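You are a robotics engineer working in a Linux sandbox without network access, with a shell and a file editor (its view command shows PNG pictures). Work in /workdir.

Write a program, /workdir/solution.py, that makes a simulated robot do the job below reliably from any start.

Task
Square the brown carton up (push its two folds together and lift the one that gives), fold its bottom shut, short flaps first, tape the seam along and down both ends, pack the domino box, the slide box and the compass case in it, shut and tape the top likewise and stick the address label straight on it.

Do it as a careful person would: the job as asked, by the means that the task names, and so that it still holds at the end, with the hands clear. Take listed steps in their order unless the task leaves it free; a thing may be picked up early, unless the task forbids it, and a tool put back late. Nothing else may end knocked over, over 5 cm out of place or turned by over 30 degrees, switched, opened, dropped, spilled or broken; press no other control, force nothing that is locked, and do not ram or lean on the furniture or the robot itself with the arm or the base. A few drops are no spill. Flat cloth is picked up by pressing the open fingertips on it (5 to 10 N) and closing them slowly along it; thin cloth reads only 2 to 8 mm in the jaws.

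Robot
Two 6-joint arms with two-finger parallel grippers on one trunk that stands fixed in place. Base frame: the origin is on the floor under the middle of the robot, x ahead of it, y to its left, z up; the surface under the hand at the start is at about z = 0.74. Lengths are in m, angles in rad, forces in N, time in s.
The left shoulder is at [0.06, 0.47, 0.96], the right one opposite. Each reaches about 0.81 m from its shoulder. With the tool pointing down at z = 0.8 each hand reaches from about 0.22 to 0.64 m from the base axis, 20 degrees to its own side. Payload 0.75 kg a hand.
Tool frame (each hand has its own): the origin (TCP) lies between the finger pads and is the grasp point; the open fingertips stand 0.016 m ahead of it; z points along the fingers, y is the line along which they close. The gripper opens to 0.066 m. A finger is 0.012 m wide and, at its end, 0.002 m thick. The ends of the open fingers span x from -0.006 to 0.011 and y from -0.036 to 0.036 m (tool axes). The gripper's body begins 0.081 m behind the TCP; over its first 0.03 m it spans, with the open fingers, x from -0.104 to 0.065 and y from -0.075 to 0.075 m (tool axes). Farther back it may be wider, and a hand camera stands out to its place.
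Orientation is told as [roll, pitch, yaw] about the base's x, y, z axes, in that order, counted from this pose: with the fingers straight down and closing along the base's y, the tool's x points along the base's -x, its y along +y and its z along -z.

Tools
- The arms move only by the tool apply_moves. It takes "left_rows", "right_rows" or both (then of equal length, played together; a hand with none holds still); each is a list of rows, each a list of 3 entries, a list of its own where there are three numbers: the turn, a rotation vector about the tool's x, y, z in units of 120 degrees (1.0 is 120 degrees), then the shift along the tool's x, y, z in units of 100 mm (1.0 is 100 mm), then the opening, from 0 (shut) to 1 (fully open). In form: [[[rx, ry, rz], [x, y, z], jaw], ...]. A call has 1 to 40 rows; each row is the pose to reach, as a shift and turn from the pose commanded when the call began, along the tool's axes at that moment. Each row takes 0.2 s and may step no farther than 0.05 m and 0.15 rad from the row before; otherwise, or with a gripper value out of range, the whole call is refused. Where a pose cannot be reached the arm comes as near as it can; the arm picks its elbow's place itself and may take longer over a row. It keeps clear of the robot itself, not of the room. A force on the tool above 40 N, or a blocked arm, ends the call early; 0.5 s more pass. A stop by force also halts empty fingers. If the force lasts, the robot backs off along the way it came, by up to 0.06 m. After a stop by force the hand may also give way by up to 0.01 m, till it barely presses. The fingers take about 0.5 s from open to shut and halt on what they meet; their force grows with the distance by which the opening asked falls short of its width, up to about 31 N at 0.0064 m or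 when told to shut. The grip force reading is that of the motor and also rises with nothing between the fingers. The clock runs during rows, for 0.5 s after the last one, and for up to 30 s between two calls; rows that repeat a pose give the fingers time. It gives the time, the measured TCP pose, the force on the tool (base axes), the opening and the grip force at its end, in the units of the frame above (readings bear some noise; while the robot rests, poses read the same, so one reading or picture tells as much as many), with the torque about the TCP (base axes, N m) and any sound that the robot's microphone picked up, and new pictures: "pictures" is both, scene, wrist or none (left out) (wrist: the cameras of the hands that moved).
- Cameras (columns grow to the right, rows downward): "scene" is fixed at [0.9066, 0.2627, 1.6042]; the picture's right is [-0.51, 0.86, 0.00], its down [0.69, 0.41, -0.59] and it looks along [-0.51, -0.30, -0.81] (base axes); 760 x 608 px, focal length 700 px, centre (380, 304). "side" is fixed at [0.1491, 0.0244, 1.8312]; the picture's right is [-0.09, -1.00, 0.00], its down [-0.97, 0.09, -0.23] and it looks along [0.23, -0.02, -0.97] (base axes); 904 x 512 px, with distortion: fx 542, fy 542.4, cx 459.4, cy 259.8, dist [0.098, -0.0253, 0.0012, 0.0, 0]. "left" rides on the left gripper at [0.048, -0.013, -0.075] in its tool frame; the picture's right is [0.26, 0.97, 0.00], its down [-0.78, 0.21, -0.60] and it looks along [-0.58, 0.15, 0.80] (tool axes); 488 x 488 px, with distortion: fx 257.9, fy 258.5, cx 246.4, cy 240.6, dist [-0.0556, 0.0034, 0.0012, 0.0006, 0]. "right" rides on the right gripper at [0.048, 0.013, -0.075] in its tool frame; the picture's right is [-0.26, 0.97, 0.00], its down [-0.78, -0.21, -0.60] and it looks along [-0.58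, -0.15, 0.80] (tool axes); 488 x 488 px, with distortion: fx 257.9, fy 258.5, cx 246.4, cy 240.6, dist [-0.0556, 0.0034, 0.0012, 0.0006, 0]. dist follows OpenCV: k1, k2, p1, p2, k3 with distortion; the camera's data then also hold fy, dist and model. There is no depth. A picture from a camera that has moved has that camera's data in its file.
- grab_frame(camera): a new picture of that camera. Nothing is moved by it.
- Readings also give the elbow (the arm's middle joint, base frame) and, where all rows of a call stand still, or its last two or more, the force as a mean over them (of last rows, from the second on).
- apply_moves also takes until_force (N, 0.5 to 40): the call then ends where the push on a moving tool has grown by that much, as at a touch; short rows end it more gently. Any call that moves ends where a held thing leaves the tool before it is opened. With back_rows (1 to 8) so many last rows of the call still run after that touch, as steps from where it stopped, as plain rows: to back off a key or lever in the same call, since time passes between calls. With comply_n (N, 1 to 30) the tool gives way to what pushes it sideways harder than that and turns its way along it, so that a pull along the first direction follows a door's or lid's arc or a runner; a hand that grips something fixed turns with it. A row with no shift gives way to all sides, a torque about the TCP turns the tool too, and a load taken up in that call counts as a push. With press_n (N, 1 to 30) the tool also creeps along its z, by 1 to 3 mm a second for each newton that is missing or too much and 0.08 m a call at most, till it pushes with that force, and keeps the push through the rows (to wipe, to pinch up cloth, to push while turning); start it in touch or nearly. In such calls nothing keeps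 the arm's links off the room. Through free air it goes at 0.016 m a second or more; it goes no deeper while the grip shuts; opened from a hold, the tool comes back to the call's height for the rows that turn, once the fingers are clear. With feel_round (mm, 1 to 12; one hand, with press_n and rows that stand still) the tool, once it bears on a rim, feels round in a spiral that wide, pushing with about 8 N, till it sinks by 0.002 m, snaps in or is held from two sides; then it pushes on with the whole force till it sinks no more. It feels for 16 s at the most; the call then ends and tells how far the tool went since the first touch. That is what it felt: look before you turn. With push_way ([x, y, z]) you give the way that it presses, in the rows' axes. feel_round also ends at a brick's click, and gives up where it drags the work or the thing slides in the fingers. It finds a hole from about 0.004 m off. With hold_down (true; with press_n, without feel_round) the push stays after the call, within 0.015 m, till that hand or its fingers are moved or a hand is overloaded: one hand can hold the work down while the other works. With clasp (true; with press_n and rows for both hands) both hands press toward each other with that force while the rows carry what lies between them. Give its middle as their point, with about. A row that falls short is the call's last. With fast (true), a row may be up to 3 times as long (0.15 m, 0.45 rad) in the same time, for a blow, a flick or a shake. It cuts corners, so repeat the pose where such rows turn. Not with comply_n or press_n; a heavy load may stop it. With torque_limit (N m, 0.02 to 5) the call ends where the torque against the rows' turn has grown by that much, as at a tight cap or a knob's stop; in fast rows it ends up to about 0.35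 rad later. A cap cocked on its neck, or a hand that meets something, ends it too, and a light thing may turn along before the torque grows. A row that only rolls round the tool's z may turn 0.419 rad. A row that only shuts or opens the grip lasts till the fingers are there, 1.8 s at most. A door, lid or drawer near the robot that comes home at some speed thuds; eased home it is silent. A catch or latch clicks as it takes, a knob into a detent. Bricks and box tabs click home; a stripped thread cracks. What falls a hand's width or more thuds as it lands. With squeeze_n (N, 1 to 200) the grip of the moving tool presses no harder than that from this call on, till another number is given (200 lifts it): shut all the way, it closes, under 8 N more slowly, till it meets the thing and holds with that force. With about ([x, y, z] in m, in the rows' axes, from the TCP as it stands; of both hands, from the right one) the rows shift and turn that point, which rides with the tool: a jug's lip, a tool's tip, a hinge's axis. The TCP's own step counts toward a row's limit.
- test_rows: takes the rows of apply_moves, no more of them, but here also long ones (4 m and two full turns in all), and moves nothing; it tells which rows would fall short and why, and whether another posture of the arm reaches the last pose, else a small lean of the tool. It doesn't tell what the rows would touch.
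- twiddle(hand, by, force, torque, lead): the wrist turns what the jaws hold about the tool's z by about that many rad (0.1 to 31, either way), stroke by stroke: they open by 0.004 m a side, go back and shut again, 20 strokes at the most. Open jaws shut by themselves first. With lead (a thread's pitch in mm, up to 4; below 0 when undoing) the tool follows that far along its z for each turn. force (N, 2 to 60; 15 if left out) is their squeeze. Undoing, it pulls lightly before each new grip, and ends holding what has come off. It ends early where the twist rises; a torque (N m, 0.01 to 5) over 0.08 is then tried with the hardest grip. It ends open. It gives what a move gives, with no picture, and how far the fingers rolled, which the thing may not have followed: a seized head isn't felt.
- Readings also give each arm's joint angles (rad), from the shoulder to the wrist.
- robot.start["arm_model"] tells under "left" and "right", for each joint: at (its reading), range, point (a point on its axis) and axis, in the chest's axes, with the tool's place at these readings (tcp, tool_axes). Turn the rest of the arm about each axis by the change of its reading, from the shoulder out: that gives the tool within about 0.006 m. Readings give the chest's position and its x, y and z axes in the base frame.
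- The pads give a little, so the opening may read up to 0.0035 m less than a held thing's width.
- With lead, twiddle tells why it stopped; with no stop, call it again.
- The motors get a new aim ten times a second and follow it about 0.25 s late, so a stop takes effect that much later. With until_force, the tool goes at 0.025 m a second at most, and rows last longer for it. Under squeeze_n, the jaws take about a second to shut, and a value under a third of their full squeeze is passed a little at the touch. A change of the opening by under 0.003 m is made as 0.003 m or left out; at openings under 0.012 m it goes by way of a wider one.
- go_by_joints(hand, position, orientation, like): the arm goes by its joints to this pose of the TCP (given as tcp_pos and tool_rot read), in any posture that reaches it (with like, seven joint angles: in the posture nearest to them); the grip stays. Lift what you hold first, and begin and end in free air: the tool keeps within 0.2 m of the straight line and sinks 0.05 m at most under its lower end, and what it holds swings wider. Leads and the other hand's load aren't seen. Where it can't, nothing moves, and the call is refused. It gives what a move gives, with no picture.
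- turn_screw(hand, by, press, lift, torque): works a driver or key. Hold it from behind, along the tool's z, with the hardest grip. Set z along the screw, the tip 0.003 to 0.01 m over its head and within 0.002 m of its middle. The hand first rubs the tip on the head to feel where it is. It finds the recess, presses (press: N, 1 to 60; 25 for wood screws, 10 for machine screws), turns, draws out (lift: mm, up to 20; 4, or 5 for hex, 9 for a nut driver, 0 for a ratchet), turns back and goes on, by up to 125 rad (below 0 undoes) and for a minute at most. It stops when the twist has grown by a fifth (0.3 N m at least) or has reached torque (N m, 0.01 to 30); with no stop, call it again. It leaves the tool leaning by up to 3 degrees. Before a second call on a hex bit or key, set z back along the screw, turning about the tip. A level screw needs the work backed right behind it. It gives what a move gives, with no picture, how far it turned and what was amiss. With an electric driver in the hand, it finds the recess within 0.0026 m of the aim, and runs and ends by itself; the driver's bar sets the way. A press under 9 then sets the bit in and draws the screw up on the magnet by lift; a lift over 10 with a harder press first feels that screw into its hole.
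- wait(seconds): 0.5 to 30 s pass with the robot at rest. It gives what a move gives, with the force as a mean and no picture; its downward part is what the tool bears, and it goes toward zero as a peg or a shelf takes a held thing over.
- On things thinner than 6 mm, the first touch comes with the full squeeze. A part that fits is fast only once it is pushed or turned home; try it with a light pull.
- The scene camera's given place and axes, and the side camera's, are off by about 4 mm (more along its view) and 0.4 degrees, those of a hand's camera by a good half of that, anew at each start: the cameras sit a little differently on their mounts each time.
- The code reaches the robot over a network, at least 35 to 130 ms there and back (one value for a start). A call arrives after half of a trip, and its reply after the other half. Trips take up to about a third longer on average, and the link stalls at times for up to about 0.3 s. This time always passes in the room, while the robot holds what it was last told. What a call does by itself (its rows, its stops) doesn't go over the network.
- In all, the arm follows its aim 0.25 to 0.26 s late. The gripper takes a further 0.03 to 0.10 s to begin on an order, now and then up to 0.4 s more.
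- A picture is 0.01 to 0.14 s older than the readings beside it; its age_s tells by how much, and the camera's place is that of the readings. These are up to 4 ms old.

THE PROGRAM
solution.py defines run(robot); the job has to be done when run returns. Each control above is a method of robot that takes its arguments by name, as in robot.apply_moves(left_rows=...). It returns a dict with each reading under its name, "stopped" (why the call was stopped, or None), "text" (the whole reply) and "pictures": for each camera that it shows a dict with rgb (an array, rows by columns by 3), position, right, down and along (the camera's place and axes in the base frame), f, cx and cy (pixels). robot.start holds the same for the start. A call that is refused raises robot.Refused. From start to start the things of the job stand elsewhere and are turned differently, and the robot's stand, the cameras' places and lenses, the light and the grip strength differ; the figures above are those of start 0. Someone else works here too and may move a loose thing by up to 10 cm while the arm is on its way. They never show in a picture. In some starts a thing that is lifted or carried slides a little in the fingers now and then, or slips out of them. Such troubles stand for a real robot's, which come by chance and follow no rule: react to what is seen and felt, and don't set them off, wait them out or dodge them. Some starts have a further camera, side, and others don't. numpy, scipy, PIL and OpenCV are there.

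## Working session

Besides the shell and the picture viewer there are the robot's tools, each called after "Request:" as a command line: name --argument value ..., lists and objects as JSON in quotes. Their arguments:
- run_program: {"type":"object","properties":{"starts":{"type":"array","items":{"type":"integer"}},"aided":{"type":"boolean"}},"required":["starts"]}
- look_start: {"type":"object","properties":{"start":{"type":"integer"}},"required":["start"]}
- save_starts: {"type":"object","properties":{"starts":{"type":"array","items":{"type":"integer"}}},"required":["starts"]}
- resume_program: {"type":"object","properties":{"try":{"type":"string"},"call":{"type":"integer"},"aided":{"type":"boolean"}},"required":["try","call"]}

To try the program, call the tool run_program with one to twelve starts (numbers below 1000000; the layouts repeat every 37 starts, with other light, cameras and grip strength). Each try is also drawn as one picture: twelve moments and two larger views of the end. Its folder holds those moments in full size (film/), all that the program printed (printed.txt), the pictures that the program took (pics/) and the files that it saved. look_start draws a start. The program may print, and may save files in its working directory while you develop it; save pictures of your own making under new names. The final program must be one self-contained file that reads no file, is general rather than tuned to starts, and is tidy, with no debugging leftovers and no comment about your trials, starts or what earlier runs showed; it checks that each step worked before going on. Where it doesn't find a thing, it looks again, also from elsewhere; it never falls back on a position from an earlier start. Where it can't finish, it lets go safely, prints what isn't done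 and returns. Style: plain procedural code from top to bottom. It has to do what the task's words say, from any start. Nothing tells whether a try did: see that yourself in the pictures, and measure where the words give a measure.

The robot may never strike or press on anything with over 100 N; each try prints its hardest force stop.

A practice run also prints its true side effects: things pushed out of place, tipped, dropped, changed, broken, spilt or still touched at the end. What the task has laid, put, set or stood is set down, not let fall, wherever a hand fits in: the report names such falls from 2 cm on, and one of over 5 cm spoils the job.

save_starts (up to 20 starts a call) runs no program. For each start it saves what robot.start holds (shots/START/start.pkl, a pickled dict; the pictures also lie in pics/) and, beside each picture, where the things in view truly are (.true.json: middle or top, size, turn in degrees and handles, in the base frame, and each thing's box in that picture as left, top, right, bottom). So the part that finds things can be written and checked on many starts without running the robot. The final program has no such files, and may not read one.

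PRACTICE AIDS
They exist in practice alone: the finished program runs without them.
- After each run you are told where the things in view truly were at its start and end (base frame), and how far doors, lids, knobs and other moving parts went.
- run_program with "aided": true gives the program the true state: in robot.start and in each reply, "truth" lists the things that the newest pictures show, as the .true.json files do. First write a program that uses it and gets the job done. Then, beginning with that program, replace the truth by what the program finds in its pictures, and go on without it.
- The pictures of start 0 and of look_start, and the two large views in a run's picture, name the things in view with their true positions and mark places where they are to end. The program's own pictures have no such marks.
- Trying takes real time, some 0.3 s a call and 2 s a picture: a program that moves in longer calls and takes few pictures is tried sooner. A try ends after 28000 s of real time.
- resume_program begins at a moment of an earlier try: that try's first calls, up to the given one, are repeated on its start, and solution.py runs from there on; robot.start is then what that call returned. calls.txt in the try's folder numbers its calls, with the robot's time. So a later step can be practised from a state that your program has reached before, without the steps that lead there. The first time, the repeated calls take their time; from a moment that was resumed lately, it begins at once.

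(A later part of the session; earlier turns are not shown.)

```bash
    a = np.radians(lean)
    return tip(point + (back - 0.033 + 0.006 * np.cos(a)) * out, frame(-out * np.sin(a) - up * np.cos(a), roll * np.cross(up, out)))


def turn_carton(place, yaw):
    """Take the carton by two opposite edges and slide it to a place, with its seam at this yaw."""
    goal = planar(*place, yaw - ALONG, deck()[2, 3])

    def way():
        return [between(deck(), goal, t) for t in np.linspace(0, 1, int(gap(deck(), goal)[1] / 0.2) + 3)]

    def prepare():
        paths = []
        for hand in HANDS:
            point, out, options = np.r_[-SIGN[hand] * CORNER[::-1], -0.022], -SIGN[hand] * unit(X + Y), []
            for lean, roll in [(lean, roll) for lean in (20, 30, 40) for roll in (1, -1)]:
                H, off_ = round_edge(point, out, Z, lean, roll), shifted(round_edge(point, out, Z, lean, roll, 0.025), 0.02 * Z)
                if any(clearance(hand, q, S['things']['carton'], 1, first=14) > 0.006 for q in postures(hand, deck() @ H)):
                    options.append([deck() @ off_] + [T @ H for T in way()] + [goal @ off_])
            paths.append(enter(hand, options, obstacles(['carton']), 1))
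        return paths

    for _ in range(3):
        distance, angle = gap(deck(), goal)
        if distance < 0.012 and angle < 0.06:
            return
        paths, start = meet_carton(prepare), deck()
        holds_ = [inv(start) @ path[1] for path in paths]
        move(*(path[1] for path in paths), step=0.008)
        for T in way():
            force = 6 * T[:3, :3] @ unit(np.r_[CORNER[::-1], 0])
            move(*(T @ H for H in holds_), forces={'left': -force, 'right': force}, step=0.012, angle=0.06, rows=4)
        push(left=np.zeros(3), right=np.zeros(3))
        move(*(goal @ inv(start) @ path[0] for path in paths), step=0.012)
        note_carton(goal @ inv(start) @ S['carton'])
        find_carton((1,) + (6,) * 8)
    raise Failed('the carton does not turn')


def turn_over():
    """Clasp the carton by two opposite edges and roll it about its diagonal onto its bottom."""
    slant = np.arctan2(CORNER[1], CORNER[0])
    goal = planar(*SITE, slant, TABLE + 0.078 + CARD)

    def way():
        start = deck() @ pose([0, 0, -0.078], turn(-slant * Z))
        middle = planar(*(start[:2, 3] + SITE) / 2, 0, 0.98)
        rise, sink = ([(T, 0), (shifted(T, 0.03 * Z), 0), (between(shifted(T, (0.98 - T[2, 3]) * Z), middle, 0.4), 0.6)] for T in (start, goal))
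        return [(T, 0, k) for T, k in rise] + [(middle, a, 1) for a in range(0, 181, 15)] + [(T, 180, k) for T, k in sink[::-1]]

    def clasp(hand, roll, T, rolled, share, back=0.0):
        out = rot(Y, rolled) @ turn((slant - np.pi / 4) * Z) @ (-SIGN[hand] * Y)
        lean = 50 + 40 * share
        return T @ round_edge(-SIGN[hand] * np.linalg.norm(CORNER) * Y, out, rot(Y, rolled) @ Z, lean if rolled < 90 else 180 - lean, roll, back)

    def prepare():
        return [enter(hand, [[clasp(hand, roll, *way()[0], 0.04)] + [clasp(hand, roll, *stage) for stage in way()]
                             + [clasp(hand, roll, *way()[-1], 0.04)] for roll in (1, -1)], obstacles(['carton']), 1) for hand in HANDS]

    glance()
    clear_zone(site_zone())
    paths, stages = meet_carton(prepare), way()
    move(*(path[1] for path in paths), step=0.008)
    for first, last in ((0, 0), (1, 1), (2, 2), (3, 3), (4, 15), (16, 16), (17, 17), (18, 18)):
        force = 6 * stages[last][0][:3, 1]
        move(*(path[first + 1:last + 2] for path in paths), forces={'left': -force, 'right': force}, step=0.012, angle=0.08,
             rows=4 if first == last else 2)
    peek()  # DEV
    push(left=np.zeros(3), right=np.zeros(3))
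    move(*(path[-1] for path in paths), step=0.012)
    note_carton(goal @ pose(R=rot(Y, 180)) @ inv(stages[0][0]) @ S['carton'])
    find_carton((1,) + (6,) * 8)


# ------------------------------------------------------------------ taping

ROLLER = np.array([0.141, -0.05, 0])
GUN_HUNG = pose([-0.0606, -0.017, -0.013], rot(Y, -47) @ GUN_GRASP[:3, :3])
GUN_BALLS = np.array([[x, -0.017, 0, 0.018] for x in np.arange(-0.14, -0.03, 0.025)]
                     + [[*corner, 0.024] for corner in drum(0.036, 0.0085, 0.032, -0.008, 0.008).reshape(9, -1, 3)[:, :2].reshape(-1, 3)]
                     + [[x, y, z, 0.017] for x, y in ((0.10, -0.03), (0.125, -0.025), (0.137, -0.046)) for z in (-0.014, 0.014)])


def fit_held(name, hand, G, views):
    """How a thing lies between the fingers: the tool's pose in its frame, or None if it isn't seen there."""
    T = tool(hand)
    x, spread, counts = refine(views, lambda x: (T @ small(x) @ inv(G))[None], silhouette(KINDS[name][1]), np.zeros(6),
                               [0.006, 0.0007, 0.006, 0.006, 0.08, 0.006], [30, 20, 12, 8, 5, 3, 3])
    report_held(name, hand, G @ inv(small(x)), views, spread, counts)  # DEV
    if counts[:, 0].sum() > 0.35 * counts[:, 1].sum() + 10:
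        return G @ inv(small(x))


def load_gun(G):
    S['grasp'], S['point']['right'] = G, apply(inv(G), ROLLER)
    S['load']['right'] = np.c_[apply(inv(G), GUN_BALLS[:, :3]), GUN_BALLS[:, 3]]
    S['weight']['right'] = (apply(inv(G), [0.02, 0, 0]), 3.4)


def unload(hand):
    for key in ('load', 'point', 'weight'):
        S[key].pop(hand, None)


def take_gun():
    for _ in range(3):
        above, *arc = approach('right', 'tape gun', plan_gun, 0.8)
        keep('gun', pack_views(look('right')))  # DEV
        move(right=arc[0], step=0.015)
        settle(right=arc[0])
        grip(right=0, rest=6)
        if holds('right', 0.022) and move(right=arc[1:], step=0.012) and holds('right', 0.022):
            load_gun(GUN_HUNG)
            move(right=shifted(arc[-1], 0.04 * Z))
            G = fit_held('tape gun', 'right', GUN_HUNG, look(*fixed_cameras(), 'right'))
            load_gun(GUN_HUNG if G is None else G)
            S['rest'] = S['place'].pop('tape gun')
            del S['things']['tape gun']
            return
        grip(right=0.8)
        move(right=shifted(aimed('right'), 0.06 * Z))
    raise Failed('the tape gun can not be grasped')


def put_gun(gun):
    """Set the gun down roller first, and let it swing flat."""
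    G = S['grasp']
    slid = gun[:3, 0] * (G[0, 3] - GUN_HUNG[0, 3])
    mark, q, (above, *arc) = plan_gun(shifted(gun, slid))
    check(q is not None, 'the tape gun can not be put back')
    travel('right', nearest('right', shifted(arc[-1], 0.03 * Z), q[-1]), None, 0.015)
    move(right=arc[:1:-1], step=0.012)
    unload('right')
    move(right=arc[1::-1], step=0.008)
    settle(right=arc[0])
    grip(right=0.8)
    move(right=above, step=0.02)
    find_thing('tape gun', look(*fixed_cameras(), 'right'), [(gun[:2, 3], 0.1)])


def rolling(s, z, lean, twist=6, x=0.0):
    """Tool pose with the gun's roller at s along the seam and z over the deck; the gun leans the way that it goes."""
    a = np.radians(lean)
    R = np.column_stack([[0, -np.sin(a), -np.cos(a)], [0, np.cos(a), -np.sin(a)], X])
    G = S['grasp']
    return deck() @ pose([x, s, z] - R @ ROLLER, R) @ pose(G[:3, 3], rot(Z, -twist) @ G[:3, :3])


def lay_tape():
    """One strip up the far end, along the seam and down the near end, while the left hand holds the carton down."""
    wall, r = 0.1245, 0.0105

    def prepare():
        paths = [[deck() @ tip([0, 0.01, z], rot(Z, -swing_) @ frame(rot(X, -lean) @ -Z, -X)) for z in (0.075, 0.03, 0.003)]
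                 for lean, swing_ in ((55, 0), (52, 15))]
        return [enter('left', paths, obstacles(['carton']), 1, 0.008)]

    (path,) = meet_carton(prepare)
    move(left=path[1:], step=0.008)
    push(left=-20 * Z)
    set_flaps(upper_flaps()[:2], [90, 90])
    see_carton((1,) + (2,) * 8)
    t = deck()[:3, 1]
    enter('right', [[rolling(-0.15, 0.03, 12), rolling(-0.15, -0.05, 0), rolling(-wall, 0, 4), rolling(-0.12, 0, 37), rolling(0, 0, 45),
                     rolling(0.135, -0.012, 63, 0), rolling(0.15, -0.05, 36, -5.5)]], obstacles(['carton']), None, 0.012)
    move(right=rolling(-0.15, -0.056, 0), step=0.012)
    watch_gun('start')  # DEV
    move(right=rolling(-wall, -0.056, 2), step=0.006)
    move(right=rolling(-wall, -0.044, 2), forces={'right': 6.5 * t}, rows=5)
    watch_gun('pressed')  # DEV
    move(right=rolling(-wall, 0.002, 4), step=0.005)
    for s, z, lean, along, down in ((-0.124, 0.004, 35, 6, 0), (-0.12, 0.018, 37, 5.5, 0), (-0.085, r, 38, 2, 7)):
        watch_gun('up')  # DEV
        move(right=rolling(s, z, lean), forces={'right': along * t - down * Z}, step=0.004, angle=0.05)
    watch_gun('on top', 'left')  # DEV
    move(left=shifted(aimed('left'), 0.025 * Z + 0.03 * t), forces={'left': np.zeros(3)}, rows=4)
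    path = enter('left', [[deck() @ tip([0.058, 0.03, z], frame(rot(Y, 52) @ -Z, Y)) for z in (0.028, 0.003)]], obstacles(['carton']), 0, 0.008)
    move(left=path[1], step=0.008)
    push(left=-20 * Z)
    watch_gun('side')  # DEV
    move(right=[rolling(-0.03, r, 42), rolling(0.105, r, 50)], step=0.006)
    watch_gun('end')  # DEV
    move(right=rolling(0.12, r - 0.002, 50), forces={'right': -5 * Z}, step=0.003)
    move(right=rolling(0.135, 0.01, 55, 0), forces={'right': np.zeros(3)}, step=0.004, rows=4)
    move(right=[rolling(0.135, -0.012, 63, 0, 0.008), rolling(wall, -0.012, 63, 0, 0.008)], step=0.005, angle=0.05)
    watch_gun('over')  # DEV
    move(right=rolling(wall, -0.014, 60, -5.5, 0.012), forces={'right': -6.5 * t}, rows=6)
    move(right=rolling(wall, -0.05, 60, -5.5, 0.012), step=0.005)
    watch_gun('down')  # DEV
    move(right=rolling(wall + 0.002, -0.05, 50, -5.5, 0.012), forces={'right': -4 * t}, step=0.004, angle=0.04)
    move(right=rolling(wall + 0.0044, -0.05, 38, -5.5, 0.012), step=0.004, angle=0.04)
    watch_gun('cut')  # DEV
    move(right=rolling(0.15, -0.05, 36, -5.5), forces={'right': np.zeros(3)}, step=0.005)
    move(right=rolling(0.14, 0.05, 45, -5.5), step=0.008)
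    watch_gun('off')  # DEV
    move(left=shifted(aimed('left'), 0.05 * Z + 0.03 * deck()[:3, 0]), right=rolling(0.05, 0.09, 45, -5.5), forces={'left': np.zeros(3)}, rows=4)


def turn_for_taping():
    glance()
    clear_zone(site_zone())
    turn_carton(SITE, TURNED)


def tape_seam():
    take_gun()
    lay_tape()
    put_gun(S['rest'])
    find_carton((1,) + (8,) * 8)
    keep('tape', pack_views(look(*fixed_cameras(), *HANDS)))  # DEV
    check(np.all(S['shape'][upper_flaps()[:2] - 3] > np.radians(80)), 'the tape does not hold the flaps')
E
cat > p9_job.py <<'E'


# ---------------------------------------------------- packing and labelling

def pack_box(name):
    across, along, foot, tilt = STOWAGE[name]
    hand, G = take_box(name, lambda T: plan_packing(name, T))

    def stowed():
        T = deck() @ pose([across, along, 0], rot(X, tilt))
        T[2, 3] = foot + BOXES[name][0][2]
        return T @ box_grasp(name, 0.043 - across, 28)

    def prepare():
        T = stowed()
        return [enter(hand, [[shifted(T, (0.95 - foot) * Z), T]], obstacles(['carton']), None, 0.015)]

    ((above, T),) = meet_carton(prepare, (1,) + (4,) * 8)
    settle(**{hand: above})
    fit_held(name, hand, G, look(hand))
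    unload(hand)
    for height in (0.08, 0.03, 0):
        move(**{hand: shifted(T, height * Z)}, step=0.012)
        settle(**{hand: shifted(T, height * Z)}, tries=1)
    peek(name)  # DEV
    grip(**{hand: 1})
    move(**{hand: above}, step=0.02)
    peek(name)  # DEV


def pack():
    for name in STOWAGE:
        glance()
        clear_zone(site_zone())
        park(HANDS[hand_for(S['place'][name][:3, 3]) == 'left'])
        pack_box(name)
    park()


def pinching(F, x, z, pitch, roll):
    """Tool pose that holds the label by its front end; F has its x along the label."""
    return F @ tip([x, 0, z], frame(rot(Y, pitch) @ X, roll * Z))


def stick_label():
    """Pull the label off its feeder, lay it beside the seam and along it, and press it on."""
    def spot():
        return deck() @ pose([0.038, 0, 0.002], rot(Z, -90))

    def plan(T):
        F, blocks = T @ pose(R=rot(Z, 90)), obstacles(['label'])
        paths = [[pinching(F, x, z, 25, roll) for x, z in ((-0.08, 0), (-0.034, 0), (-0.05, 0.003), (-0.08, 0.01), (-0.12, 0.03), (-0.12, 0.08))]
                 for roll in (1, -1)]
        return choose('left', paths, blocks, 0.3)

    park('right')
    path = approach('left', 'label', plan, 0.3)
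    roll = np.sign(path[0][2, 1])
    settle(left=path[0])
    move(left=path[1], step=0.006)
    settle(0.001, left=path[1])
    grip(left=0, rest=5)
    move(left=path[2:5], step=0.004)
    move(left=path[5], step=0.015)
    keep('label', pack_views(look(*fixed_cameras(), 'left')))  # DEV
    del S['place']['label']
    S['load']['left'] = np.array([[0.035 * -roll * 0, roll * 0.3 * z, z, 0.033] for z in (0.04, 0.065)])

    def prepare():
        arc = [pinching(spot(), LABEL[1] - 0.081 * np.cos(a), 0.081 * np.sin(a), pitch, roll)
               for a, pitch in zip(np.radians([43, 30, 20, 11]), (35, 33, 31, 30))]
        return [enter('left', [[shifted(arc[0], 0.035 * Z), shifted(arc[0], 0.008 * Z)] + arc], obstacles(['carton']), None)]

    (path,) = meet_carton(prepare, (1,) + (1,) * 8)
    unload('left')
    move(left=path[1], step=0.01)
    settle(0.001, left=path[1])
    move(left=path[2:], step=0.004)
    P = spot()
    dab = enter('right', [[P @ tip([0.036, 0, z], frame(rot(X, lean) @ -Z, roll * X)) for z in (0.03, 0)]
                          for lean in (20, 35) for roll in (1, -1)], obstacles(['carton']), 0)[1]
    move(right=dab, step=0.006)
    push(right=-6 * Z)
    grip(left=0.1)
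    move(left=shifted(aimed('left'), 0.002 * Z - 0.02 * P[:3, 0]), step=0.003)
    move(left=shifted(aimed('left'), 0.04 * Z - 0.03 * P[:3, 0]), step=0.006)
    park('left')
    for x, y in [(x, y) for x in (-0.011, -0.061) for y in (0, 0.022, -0.022)]:
        T = shifted(dab, P[:3, :3] @ [x, y, -0.001])
        move(right=[shifted(aimed('right'), 0.012 * Z), shifted(T, 0.012 * Z)], jaws={'right': 0.42}, forces={'right': np.zeros(3)}, step=0.012)
        move(right=T, forces={'right': -6 * Z}, rows=4)
    move(right=shifted(aimed('right'), 0.05 * Z), forces={'right': np.zeros(3)}, step=0.01)
    find_carton((1,) + (1,) * 8)
    peek('label')  # DEV


def tidy_up():
    """Put the tape gun back where it was at first."""
    if 'home' in S:
        home = S['home']
        zone = np.vstack([thing_balls('tape gun', between(S['place']['tape gun'], home, t), 0.012) for t in (0.5, 1)])
        shift = next(d for d in np.arange(0, 0.2, 0.01) if cdist([SITE + [0, d]], zone[:, :2]).min() > 0.165)
        if shift > 0:
            turn_carton(SITE + [0, shift], TURNED)
        shift_gun(home)
    park()


# ----------------------------------------------------------------- the job

STEPS = [('finding the carton', learn_arms), ('finding the other things', find_things), ('making room', make_room),
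         ('squaring the carton', square_up), ('standing it up', stand_up), ('folding its bottom', shut_flaps),
         ('turning it', turn_for_taping), ('taping its bottom', tape_seam), ('turning it over', turn_over), ('packing', pack),
         ('folding its top', shut_flaps), ('turning it again', turn_for_taping), ('taping its top', tape_seam),
         ('labelling', stick_label), ('putting the tape gun back', tidy_up)]
E
cat >> dev_rt.py <<'E'
def true_pose(name):
    t = LINK.get('truth', {}).get(TRUE_NAME.get(name, name))
    return t
def report_held(name, hand, G, views, spread, counts):
    t = true_pose(name); e = ''; T = tool(hand) @ inv(G)
    if t:
        e = 'err(tool) %s' % np.round(tool(hand)[:3, :3].T @ (T[:3, 3] - t['centre'] - off()) * 1000, 1)
        if 'handles' in t:
            v = tool(hand)[:3, :3].T @ (np.array(t['centre']) - t['handles'][0]); e += ' true lam %.1f' % np.degrees(np.arctan2(v[2], v[0]))
    log('  HELD', name, np.round(G[:3, 3] * 1000, 1), 'lam %.1f' % np.degrees(np.arctan2(G[0, 2], abs(G[0, 0]))), e, 'spread', np.round(spread[[0, 2, 4]] * [1000, 1000, 57], 1), ' '.join('%d/%d' % tuple(c) for c in counts))
    keep('held', dict(pack_views(views), G=G, name=name, hand=hand, T=tool(hand)))
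def watch_gun(what, *cams):
    look('scene', *cams); t = true_pose('tape gun'); G = S['grasp']; T = tool('right') @ inv(G); e = ''
    if t:
        c, h = apply(inv(T), t['centre'] + off()), apply(inv(T), t['handles'][0] + off())
        v = c - h; yaw = np.arctan2(v[1], v[0]) - np.arctan2(0.017, 0.093); pit = np.arctan2(-v[2], np.hypot(v[0], v[1]))
        e = 'true %s twist %.1f pitch %.1f' % (np.round(apply(inv(deck()) @ T @ pose(c, turn([0, 0, yaw]) @ turn([0, pit, 0])), ROLLER) * 1000), np.degrees(yaw), np.degrees(pit))
    log('     %-8s kin' % what, np.round(apply(inv(deck()) @ T, ROLLER) * 1000), e, heard())
def dev_run(robot, first, last, resume=None, without=()):
    import zlib
    LINK.update(quiet=2, without=without)
    try:
        if resume:
            S.update(pickle.loads(zlib.decompress(base64.b64decode(resume)))); LINK.update(robot=robot, last=robot.start)
            if 'left_tcp_pos' not in robot.start: LINK['last'] = S['last']
        else: begin(robot)
        if 'experiment' in globals(): return experiment(robot)
        for k in range(first, last + 1):
            t0 = time.time(); STEPS[k][1](); h = heard()
            log('STEP', k, STEPS[k][0], 'done t=%.0f' % LINK['last']['time_s'], 'real %.0f' % (time.time() - t0), h[:80]); mark(str(k + 1))
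    except Exception as e:
        log('FAIL', traceback.format_exc()[-700:]); print('FAIL', repr(e)[:200])
        try: look(*fixed_cameras(), *HANDS); show('carton')
        except Exception: pass
E
cat > build.py <<'E'
"""build.py LAST [RUN FIRST] [x=EXP.py] [noside]: solution.py from the parts; runs steps FIRST..LAST"""
import sys, glob, base64, pickle, zlib
d='/workdir/dev/'; a=sys.argv[1:]
exp=[x[2:] for x in a if x.startswith('x=')]; without=('side',) if 'noside' in a else (); a=[x for x in a if not x.startswith('x=') and x!='noside']
src=''.join(open(f).read() for f in sorted(glob.glob(d+'p[0-9]*.py')))+open(d+'dev_rt.py').read()+''.join(open(d+x).read() for x in exp)
blob=None; first=0
if len(a)>1:
    run=glob.glob('/workdir/runs/%s_*'%a[1])[0]; first=int(a[2]) if a[2].isdigit() else 0
    raw=open(run+'/mark_%s.pkl'%a[2],'rb').read(); blob=base64.b64encode(zlib.compress(raw)).decode()
    print('resume',run.split('/')[-1],'call',pickle.loads(raw)['n'])
src+='\n\ndef run(robot):\n    dev_run(robot, %d, %s, %r, %r)\n'%(first,a[0],blob,without)
compile(src,'s','exec'); open('/workdir/solution.py','w').write(src)
E
cat > /tmp/dry2.py <<'E'
exec(open('/workdir/dev/sim.py').read())
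def layout(s):
    T={}
    for k in starts():
        if k%37==s:
            for n,t in things(k).items(): T.setdefault(n,t)
    return T
def flat_of(T):
    if 'brown carton' in T: c=T['brown carton']; a=np.radians(c['yaw']); p=np.array(c['centre'][:2])
    else:
        c=T['brown carton front top flap']; a=np.arctan2(c['axis'][1],c['axis'][0]); p=np.array(c['pivot'][:2])-0.048*np.array([-np.sin(a),np.cos(a)])
    return np.r_[p+0.075*np.array([np.cos(a),np.sin(a)]),a]
def P_(t): return planar(*t['centre'][:2],np.radians(t['yaw']),t['centre'][2])
def see_carton(*a,**k): return 1
def look(*a): return [None]
def glance(): pass
def peek(*a,**k): pass
def watch_gun(*a): pass
def pack_views(v): pass
def sharpen(*a): return None
def fit_held(n,h,G,v): return G
def holds(*a): return True
def find_thing(name,views,regions):
    T=S['place'].get(name, S.get('rest'))
    if name=='tape gun': T=pose([*regions[0][0],T[2,3]],T[:3,:3])
    note_thing(name,T); return T
LINES=[]
def log(*a,**k): LINES.append(' '.join(map(str,a)))
S0=pickle.dumps(S)
for s in map(int,sys.argv[2:]):
    S.clear(); S.update(pickle.loads(S0)); r=fake_at('009','cal'); S['place']={}; LINK['quiet']=2; LINES.clear(); T=layout(s); t0=time.time()
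    for h in HANDS: S['force'].setdefault(h,np.zeros(3))
    S['things']={'board':([pose([0.74, 0, 0.84], rot(Y, 30))], [np.array([0.07, 0.4, 0.2])])}
    T.setdefault('blue tape gun',{'centre':[0.45,T['compass case']['centre'][1]+0.15,0.769],'yaw':10})
    for n in KINDS: note_thing(n,P_(T[TRUE_NAME.get(n,n)]))
    note_carton(lying(*flat_of(T),FLAT[0]),FLAT)
    feet = np.vstack([block_corners(*S['things'][name]).reshape(-1, 3)[:, :2] for name in S['place']]); lo=feet.min(0)-0.01; hi=feet.max(0)+0.06
    S['table']=ConvexHull([[0.25,lo[1]],[0.25,hi[1]],[0.8,hi[1]],[0.8,lo[1]]]).equations
    try:
        for k in range(2,15): STEPS[k][1](); LINES.append('STEP %d'%k)
        res='ok'
    except Failed as e: res='step %d %s'%(k,traceback.format_exc()[-330:] if sys.argv[1]=='v' else e)
    low=[l.split()[1][0]+'-'+l.split()[2]+':'+l.split()[3] for l in LINES if l.startswith('  enter') and float(l.split()[3])<0.1]
    print(s,res,'t=%.0f'%r.t,'cpu %.0f'%(time.time()-t0),*low)
    if sys.argv[1]=='v': print(' | '.join(' '.join(l.split()) for l in LINES).replace('enter ',''))
E
python3 - <<'E'
s=open('/workdir/dev/p3_plan.py').read()
s=s.replace("sys._getframe(1).f_code.co_name, round(mark, 2), [p is path for p in paths].index(True))","sys._getframe(1).f_code.co_qualname.split('.')[0], round(mark, 2), [p is path for p in paths + [None]].index(True))")
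open('/workdir/dev/p3_plan.py','w').write(s)
s=open('/workdir/dev/sim.py').read()
s=s[:s.index('def fit_carton(')]
open('/workdir/dev/sim.py','w').write(s)
E
python3 --version; python3 /tmp/dry2.py v 9
```

```text
Python 3.13.15
9 step 7 ^^^^^^^^^^^^^^^^^^^^^^^^^^^^^^^^^^^^^
  File "/workdir/dev/p3_plan.py", line 137, in enter
    check(q is not None, 'the %s arm does not reach' % hand)
    ~~~~~^^^^^^^^^^^^^^^^^^^^^^^^^^^^^^^^^^^^^^^^^^^^^^^^^^^
  File "/workdir/dev/p1_base.py", line 28, in check
    raise Failed(complaint)
Failed: the right arm does not reach
 t=261 cpu 3 l-fold_other_flaps:-0.06 r-lay_tape:-inf
site [0.455 0.03 ] -82.0 | STEP 2 | left slide_flat 0.46 2 | #55 t=4 | l [0.45 0.112 0.801] e[ 0 -1 -5] r[ 0.1 0.2 -0.1] F[0 0 0] w66.0 | r [ 0.344 -0.426 1.145] e[ 0 1 -2] r[-0.2 0.3 0.1] F[0 0 0] w66.0 | right slide_flat 0.41 5 | #56 t=7 | r [ 0.45 -0.158 0.801] e[ 0 1 -5] r[-0.1 0.2 0.1] F[0 0 0] w66.0 | #57 t=9 | l [0.446 0.116 0.754] e[-4 2 -9] r[ 0.6 0.8 -0.1] F[0 0 0] w66.0 | r [ 0.445 -0.161 0.755] e[-5 -2 -8] r[-0.5 0.9 0.1] F[0 0 0] w66.0 | #58 t=10 | l [0.442 0.12 0.746] e[ -8 6 -17] r[ 1.5 1.6 -0.3] F[0 0 0] w66.0 | r [ 0.441 -0.165 0.748] e[ -9 -5 -15] r[-1.3 1.7 0.3] F[0 0 0] w66.0 | #59 t=11 | l [0.444 0.127 0.744] e[ -6 13 -19] r[2. 2. 0.2] F[0 0 0] w66.0 | r [ 0.448 -0.156 0.759] e[-2 3 -4] r[-0. 0.1 0.4] F[0 0 0] w66.0 | #60 t=13 | l [0.436 0.159 0.759] e[-2 9 -4] r[0.7 0.8 0.6] F[0 0 0] w66.0 | r [ 0.471 -0.119 0.751] e[ -5 1 -12] r[-0.7 0.8 0.6] F[0 0 0] w66.0 | #61 t=15 | l [0.441 0.148 0.831] e[ 3 -3 8] r[-0.5 -0.8 -0.1] F[0 0 0] w66.0 | r [ 0.479 -0.119 0.832] e[3 1 9] r[ 0.5 -0.9 -0.1] F[0 0 0] w66.0 | left square_up 0.44 0 | #62 t=18 | l [0.429 0.232 0.821] e[0 1 4] r[-0.2 -0.3 0.3] F[0 0 0] w0.0 | right square_up 0.42 0 | #63 t=22 | r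 [ 0.483 -0.131 0.837] e[3 1 9] r[ 0.5 -0.9 -0.1] F[0 0 0] w66.0 | #64 t=23 | l [0.425 0.233 0.767] e[-4 3 -7] r[0.4 0.9 0.1] F[0 0 0] w0.0 | r [ 0.477 -0.135 0.777] e[-3 -3 -9] r[-0.5 0.9 -0. ] F[0 0 0] w66.0 | #65 t=23 | l [0.437 0.226 0.788] e[ 4 -2 7] r[-0.4 -0.9 -0. ] F[0 0 0] w0.0 | r [ 0.484 -0.13 0.792] e[ 1 0 -2] r[-0.2 0.1 -0.1] F[0 0 0] w66.0 | #66 t=24 | l [0.421 0.235 0.764] e[-4 3 -7] r[0.4 0.9 0.1] F[0 0 0] w0.0 | r [ 0.479 -0.132 0.794] e[0 0 5] r[ 0.3 -0.4 0. ] F[0 0 0] w66.0 | #67 t=25 | l [0.437 0.226 0.788] e[ 4 -2 7] r[-0.4 -0.9 -0. ] F[0 0 0] w0.0 | r [ 0.476 -0.135 0.772] e[-3 -3 -9] r[-0.5 0.9 -0. ] F[0 0 0] w66.0 | #68 t=26 | l [0.425 0.234 0.75 ] e[-4 3 -7] r[0.4 0.9 0.1] F[0 0 0] w0.0 | r [ 0.477 -0.135 0.759] e[-3 -3 -8] r[-0.5 0.8 -0. ] F[0 0 0] w66.0 | #69 t=27 | l [0.437 0.226 0.771] e[ 4 -2 7] r[-0.4 -0.9 -0. ] F[0 0 0] w0.0 | r [ 0.485 -0.129 0.778] e[2 1 1] r[ 0.1 -0.2 -0.1] F[0 0 0] w66.0 | #70 t=28 | l [0.42 0.236 0.747] e[-4 3 -7] r[0.4 0.9 0.1] F[0 0 0] w0.0 | r [ 0.477 -0.133 0.768] e[-1 0 1] r[0.1 0. 0. ] F[0 0 0] w66.0 | #71 t=28 | l [0.437 0.226 0.771] e[ 4 -2 7] r[-0.4 -0.9 -0. ] F[0 0 0] w0.0 | r [ 0.48 -0.133 0.762] e[ 0 -1 -5] r[-0.2 0.4 -0. ] F[0 0 0] w66.0 | #72 t=30 | l [0.428 0.215 0.754] e[-2 -7 -3] r[-0.1 0.1 -0.7] F[0 0 0] w0.0 | r [ 0.471 -0.113 0.764] e[-8 11 -4] r[0.2 0.4 0.9] F[0 0 0] w66.0 | #73 t=31 | l [0.423 0.19 0.771] e[ -7 -32 14] r[-1.6 -1.8 -3.1] F[0 0 0] w0.0 | r [ 0.449 -0.074 0.783] e[-29 50 15] r[ 2.8 -1.1 4.4] F[0 0 0] w66.0 | #74 t=33 | l [0.423 0.19 0.771] e[ -7 -32 14] r[-1.6 -1.8 -3.1] F[0 0 0] w0.0 | r [ 0.449 -0.075 0.795] e[-30 49 15] r[ 2.6 -0.9 4.5] F[0 0 0] w66.0 | #75 t=34 | l [0.422 0.208 0.76 ] e[ -8 -15 3] r[-0.4 -0.3 -1.8] F[0 0 0] w0.0 | r [ 0.461 -0.094 0.811] e[-17 26 10] r[ 1.5 -0.4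 2.6] F[0 0 0] w66.0 | #76 t=36 | l [0.432 0.173 0.754] e[-4 -7 -3] r[-0. 0.2 -0.8] F[0 0 0] w0.0 | r [ 0.473 -0.128 0.863] e[-7 9 6] r[ 0.6 -0.2 1. ] F[0 0 0] w66.0 | #77 t=38 | l [0.439 0.133 0.753] e[-3 -5 -4] r[ 0.1 0.3 -0.5] F[0 0 0] w0.0 | r [ 0.477 -0.124 0.905] e[-3 8 10] r[ 0.9 -0.8 0.6] F[0 0 0] w66.0 | #78 t=41 | l [0.439 0.116 0.746] e[-6 1 -8] r[ 0.4 1. -0.2] F[0 0 0] w0.0 | r [ 0.472 -0.092 0.905] e[-2 4 -5] r[-0.2 0.4 0.4] F[0 0 0] w66.0 | #79 t=42 | l [0.441 0.141 0.778] e[0 1 5] r[-0.2 -0.3 -0.2] F[0 0 0] w0.0 | #80 t=44 | l [0.433 0.2 0.919] e[0 1 5] r[-0.2 -0.4 0. ] F[0 0 0] w0.0 | #81 t=46 | r [ 0.46 -0.047 0.874] e[ -7 -2 -27] r[-2.3 2. 0.5] F[0 0 0] w66.0 | #82 t=48 | r [0.455 0.003 0.857] e[ -6 1 -15] r[-1.2 1. 0.4] F[0 0 0] w66.0 | #83 t=50 | r [ 0.464 -0.044 0.901] e[-4 1 1] r[0. 0.1 0.4] F[0 0 0] w66.0 | #84 t=52 | r [ 0.471 -0.088 0.915] e[-3 2 6] r[ 0.5 -0.3 0.3] F[0 0 0] w66.0 | #85 t=54 | r [ 0.478 -0.106 0.959] e[2 0 9] r[ 0.5 -0.9 -0.1] F[0 0 0] w66.0 | #86 t=55 | l [0.348 0.161 0.981] e[-2 1 3] r[-0.2 -0.4 -0. ] F[0 0 0] w66.0 | #87 t=56 | r [ 0.432 -0.2 1.029] e[-2 -1 4] r[ 0.2 -0.3 0.1] F[0 0 0] w66.0 | STEP 3 | #88 t=60 | l [0.343 0.426 1.155] e[-2 1 6] r[-0.1 -1. 0.2] F[0 0 0] w66.0 | right stand_up 0.42 3 | #89 t=67 | r [ 0.318 -0.107 0.887] e[ 0 2 -4] r[-0.2 0. 0.2] F[0 0 0] w33.0 | #90 t=69 | r [ 0.417 -0.091 0.886] e[ 1 0 -5] r[-0.4 0.3 -0.1] F[0 0 0] w33.0 | #91 t=70 | r [ 0.414 -0.092 0.9 ] e[-1 -1 4] r[ 0.2 -0. -0. ] F[0 0 0] w33.0 | #92 t=71 | r [ 0.417 -0.09 0.882] e[ 1 0 -4] r[-0.2 0. -0. ] F[0 0 0] w33.0 | #93 t=71 | r [ 0.415 -0.092 0.899] e[ 0 -1 4] r[ 0.2 -0. -0.1] F[0 0 0] w33.0 | #94 t=73 | r [ 0.415 -0.092 0.899] e[ 0 -1 4] r[ 0.2 -0. -0.1] F[0 0 0] w0.0 | #95 t=74 | r [ 0.416 -0.093 0.924] e[ 0 -2 4] r[ 0.2 -0. -0.1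] F[0 0 0] w0.0 | #96 t=81 | r [ 0.428 -0.063 0.939] e[ 1 0 -5] r[-0.3 0.4 0. ] F[0 0 0] w0.0 | #97 t=82 | r [ 0.426 -0.065 0.91 ] e[-1 -2 -9] r[-0.7 0.8 0. ] F[0 0 0] w0.0 | #98 t=83 | r [ 0.426 -0.065 0.91 ] e[-1 -2 -9] r[-0.7 0.8 0. ] F[0 0 0] w26.4 | #99 t=86 | r [ 0.426 -0.069 1.02 ] e[-1 -1 5] r[ 0.4 -0.3 -0. ] F[0 0 0] w26.4 | #100 t=88 | l [0.321 0.136 1.076] e[ 2 -3 -3] r[ 0.1 0.2 -0.1] F[0 0 0] w66.0 | #101 t=90 | r [ 0.378 -0.194 1.08 ] e[-2 -2 4] r[ 0.2 -0.2 -0.1] F[0 0 0] w66.0 | STEP 4 | left fold_first_flap 0.47 0 | #102 t=92 | l [0.276 0.04 1.014] e[ 0 -2 -4] r[ 0.5 0.1 -0.2] F[0 0 0] w33.0 | #103 t=95 | l [0.274 0.043 0.911] e[-1 2 -8] r[ 1. 0.4 -0.2] F[0 0 0] w33.0 | #104 t=95 | l [0.277 0.039 0.923] e[ 0 -1 -4] r[ 0.5 0.1 -0.2] F[0 0 0] w33.0 | #105 t=96 | l [0.274 0.043 0.928] e[-1 1 4] r[-0.4 -0.3 -0.2] F[0 0 0] w33.0 | #106 t=97 | l [0.275 0.042 0.906] e[-1 2 -8] r[ 1. 0.4 -0.2] F[0 0 0] w33.0 | #107 t=98 | l [0.275 0.042 0.906] e[-1 2 -8] r[ 1. 0.4 -0.2] F[0 0 0] w0.0 | #108 t=100 | l [0.285 0.035 0.911] e[ 0 2 -8] r[ 1. 0.4 -0. ] F[0 0 0] w0.0 | right fold_first_flap 0.21 1 | #109 t=105 | r [ 0.332 -0.179 0.951] e[-2 0 -7] r[-0.5 0.9 0. ] F[0 0 0] w66.0 | #110 t=108 | r [ 0.335 -0.118 0.967] e[ 1 2 -3] r[-0.3 0.2 -0. ] F[0 0 0] w66.0 | #111 t=110 | r [ 0.364 -0.11 0.946] e[ 2 1 -4] r[-0.1 0.2 -0.1] F[0 0 0] w19.8 | #112 t=113 | r [ 0.361 -0.101 0.895] e[-1 -2 -8] r[-0.6 0.8 -0.2] F[0 0 0] w19.8 | #113 t=121 | #114 t=124 | r [ 0.363 -0.13 0.998] e[1 0 8] r[ 0.5 -0.8 -0. ] F[0 0 0] w19.8 | #115 t=125 | l [0.285 0.035 0.911] e[ 0 2 -8] r[ 1. 0.4 -0. ] F[0 0 0] w33.0 | #116 t=126 | l [0.287 0.032 1.015] e[ 2 -1 -3] r[ 0.3 0. -0. ] F[0 0 0] w33.0 | left fold_other_flaps 0.12 1 | #117 t=133 | l [0.381 0.141 0.95 ] e[-1 1 -8] r[0.5 0.9 0.2] F[0 0 0] w0.0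 | right fold_other_flaps 0.48 1 | #118 t=135 | r [ 0.284 -0.105 0.975] e[-1 -1 -8] r[-0.7 0.7 0.1] F[0 0 0] w26.4 | #119 t=137 | r [ 0.283 -0.106 0.913] e[-2 -2 -8] r[-0.7 0.7 0. ] F[0 0 0] w26.4 | #120 t=138 | r [ 0.283 -0.106 0.913] e[-2 -2 -8] r[-0.7 0.7 0. ] F[0 0 0] w0.0 | #121 t=143 | l [0.38 0.062 0.899] e[-2 1 -9] r[0.7 0.8 0. ] F[0 0 0] w0.0 | #122 t=148 | r [ 0.294 -0.104 0.913] e[ 1 0 -3] r[-0.2 0.5 -0.1] F[0 0 0] w0.0 | #123 t=150 | l [0.38 0.122 0.986] e[-2 2 3] r[-0.1 -0.2 0. ] F[0 0 0] w0.0 | left fold_other_flaps -0.06 0 | #124 t=157 | l [0.469 0.013 0.967] e[ 1 -2 -5] r[0.1 0.4 0.1] F[0 0 0] w0.0 | #125 t=160 | l [0.405 0.016 0.976] e[-2 0 5] r[-0.3 -0.2 0.1] F[0 0 0] w0.0 | #126 t=163 | l [0.381 0.016 0.92 ] e[-2 1 -9] r[ 0.7 0.7 -0. ] F[0 0 0] w0.0 | #127 t=164 | l [0.376 0.022 0.902] e[ -6 6 -28] r[ 2.8 1.7 -0.6] F[0 0 0] w0.0 | #128 t=167 | r [ 0.287 -0.106 0.923] e[-2 -1 3] r[ 0.2 -0.5 0.2] F[0 0 0] w0.0 | #129 t=168 | r [ 0.287 -0.106 0.923] e[-2 -1 3] r[ 0.2 -0.5 0.2] F[0 0 0] w23.1 | #130 t=171 | r [ 0.316 -0.169 0.999] e[1 0 7] r[ 0.4 -0.9 -0. ] F[0 0 0] w23.1 | right fold_other_flaps 0.29 1 | #131 t=173 | r [ 0.276 -0.049 0.968] e[-1 -1 -9] r[-0.9 0.5 -0. ] F[0 0 0] w0.0 | #132 t=177 | r [ 0.341 -0.05 0.918] e[-1 -2 -9] r[-0.7 0.7 -0.2] F[0 0 0] w0.0 | #133 t=178 | r [ 0.336 -0.055 0.902] e[ -5 -7 -24] r[-2.6 1.6 0.4] F[0 0 0] w0.0 | #134 t=208 | #135 t=210 | l [0.384 0.046 1.009] e[1 0 9] r[-0.6 -0.8 0. ] F[0 0 0] w0.0 | r [ 0.342 -0.078 1.005] e[1 0 8] r[ 0.6 -0.8 -0. ] F[0 0 0] w0.0 | #136 t=211 | l [0.378 0.199 1.036] e[-2 2 3] r[-0. -0.3 -0.1] F[0 0 0] w66.0 | #137 t=215 | r [ 0.274 -0.165 1.077] e[-3 -2 2] r[ 0.1 -0.3 0.3] F[0 0 0] w66.0 | STEP 5 | left turn_carton 0.47 1 | #138 t=217 | l [0.441 0.099 0.922] e[ 0 -1 -5] r[ 0.3 0.3 -0.3]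 F[0 0 0] w66.0 | right turn_carton 0.47 1 | #139 t=219 | r [ 0.281 -0.131 0.92 ] e[-2 -2 -7] r[-1. 0.4 0.3] F[0 0 0] w66.0 | #140 t=221 | l [0.421 0.082 0.898] e[-2 0 -9] r[0.6 0.9 0.1] F[0 0 0] w66.0 | r [ 0.302 -0.111 0.904] e[ 2 1 -3] r[-0.2 0.1 -0. ] F[0 0 0] w66.0 | #141 t=222 | l [0.402 0.064 0.901] e[-21 -18 -6] r[-0.1 1.2 -2.3] F[0 0 0] w66.0 | r [ 0.305 -0.106 0.912] e[5 6 5] r[ 1.2 -0.8 0.1] F[0 0 0] w66.0 | #142 t=223 | l [0.389 0.074 0.914] e[-18 -17 7] r[-1.1 0.1 -2. ] F[0 0 0] w66.0 | r [ 0.319 -0.114 0.908] e[1 7 1] r[ 0.8 -0.4 0.3] F[0 0 0] w66.0 | #143 t=225 | l [0.373 0.082 0.914] e[-15 -14 7] r[-1.1 -0.1 -1.6] F[0 0 0] w66.0 | r [ 0.334 -0.118 0.907] e[-2 8 0] r[ 0.6 -0.1 0.6] F[0 0 0] w66.0 | #144 t=226 | l [0.358 0.088 0.914] e[-12 -12 7] r[-1. -0.4 -1.3] F[0 0 0] w66.0 | r [ 0.35 -0.119 0.906] e[-5 10 -1] r[0.6 0.1 1. ] F[0 0 0] w66.0 | #145 t=227 | l [0.342 0.09 0.914] e[-8 -9 7] r[-1.1 -0.6 -1. ] F[0 0 0] w66.0 | r [ 0.366 -0.117 0.906] e[-8 12 -1] r[0.5 0.3 1.3] F[0 0 0] w66.0 | #146 t=228 | l [0.327 0.089 0.915] e[-5 -7 8] r[-1.2 -0.8 -0.6] F[0 0 0] w66.0 | r [ 0.382 -0.111 0.905] e[-11 14 -2] r[0.5 0.5 1.7] F[0 0 0] w66.0 | #147 t=230 | l [0.312 0.084 0.915] e[-1 -5 8] r[-1.3 -0.9 -0.2] F[0 0 0] w66.0 | r [ 0.397 -0.103 0.904] e[-14 16 -3] r[0.5 0.7 2. ] F[0 0 0] w66.0 | #148 t=231 | l [0.299 0.077 0.915] e[ 2 -3 8] r[-1.3 -0.9 0.1] F[0 0 0] w66.0 | r [ 0.411 -0.092 0.903] e[-16 18 -3] r[0.4 0.9 2.3] F[0 0 0] w66.0 | #149 t=232 | l [0.295 0.082 0.906] e[-2 2 -1] r[ 0.3 0.1 -0. ] F[0 0 0] w66.0 | r [ 0.428 -0.11 0.902] e[ 1 -1 -5] r[-0.4 0.3 0.1] F[0 0 0] w66.0 | #150 t=233 | l [0.287 0.105 0.93 ] e[-1 2 3] r[-0.2 -0.1 -0. ] F[0 0 0] w66.0 | r [ 0.438 -0.133 0.935] e[2 0 8] r[ 0.4 -0.9 0.1] F[0 0 0] w66.0 | #151 t=235 | l [0.275 0.126 1.089] e[0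 1 8] r[-0.9 -0.5 0.2] F[0 0 0] w66.0 | #152 t=237 | r [ 0.375 -0.178 1.085] e[-3 -2 3] r[ 0.1 -0.2 0. ] F[0 0 0] w66.0 | STEP 6 | #153 t=240 | r [ 0.397 -0.333 0.835] e[-3 -2 -6] r[-0.5 0.9 0.1] F[0 0 0] w52.8 | #154 t=242 | r [ 0.395 -0.333 0.755] e[-5 -2 -6] r[-0.4 0.9 0.1] F[0 0 0] w52.8 | #155 t=243 | r [ 0.409 -0.327 0.773] e[5 2 6] r[ 0.4 -0.9 0.1] F[0 0 0] w52.8 | #156 t=243 | r [ 0.39 -0.335 0.751] e[-5 -2 -6] r[-0.4 0.9 0.1] F[0 0 0] w52.8 | #157 t=244 | r [ 0.409 -0.327 0.773] e[5 2 6] r[ 0.4 -0.9 0.1] F[0 0 0] w52.8 | #158 t=246 | r [ 0.409 -0.327 0.773] e[5 2 6] r[ 0.4 -0.9 0.1] F[0 0 0] w0.0 | #159 t=250 | r [ 0.494 -0.315 0.927] e[ 1 -1 -4] r[-0.3 0.4 0.1] F[0 0 0] w0.0 | #160 t=251 | r [ 0.495 -0.315 0.983] e[ 3 0 13] r[ 0.5 -1.7 0. ] F[0 0 0] w0.0 | left lay_tape 0.44 0 | #161 t=257 | l [ 0.34 -0.008 0.992] e[ 0 -3 -4] r[ 0.4 -0. -0.3] F[0 0 0] w66.0 | #162 t=260 | l [ 0.338 -0.004 0.914] e[-2 1 -9] r[ 1. 0.3 -0.2] F[0 0 0] w66.0 | #163 t=261 | l [0.332 0.008 0.879] e[ -8 13 -45] r[4.2 3.1 0.6] F[0 0 0] w66.0 | right lay_tape -inf 0
```

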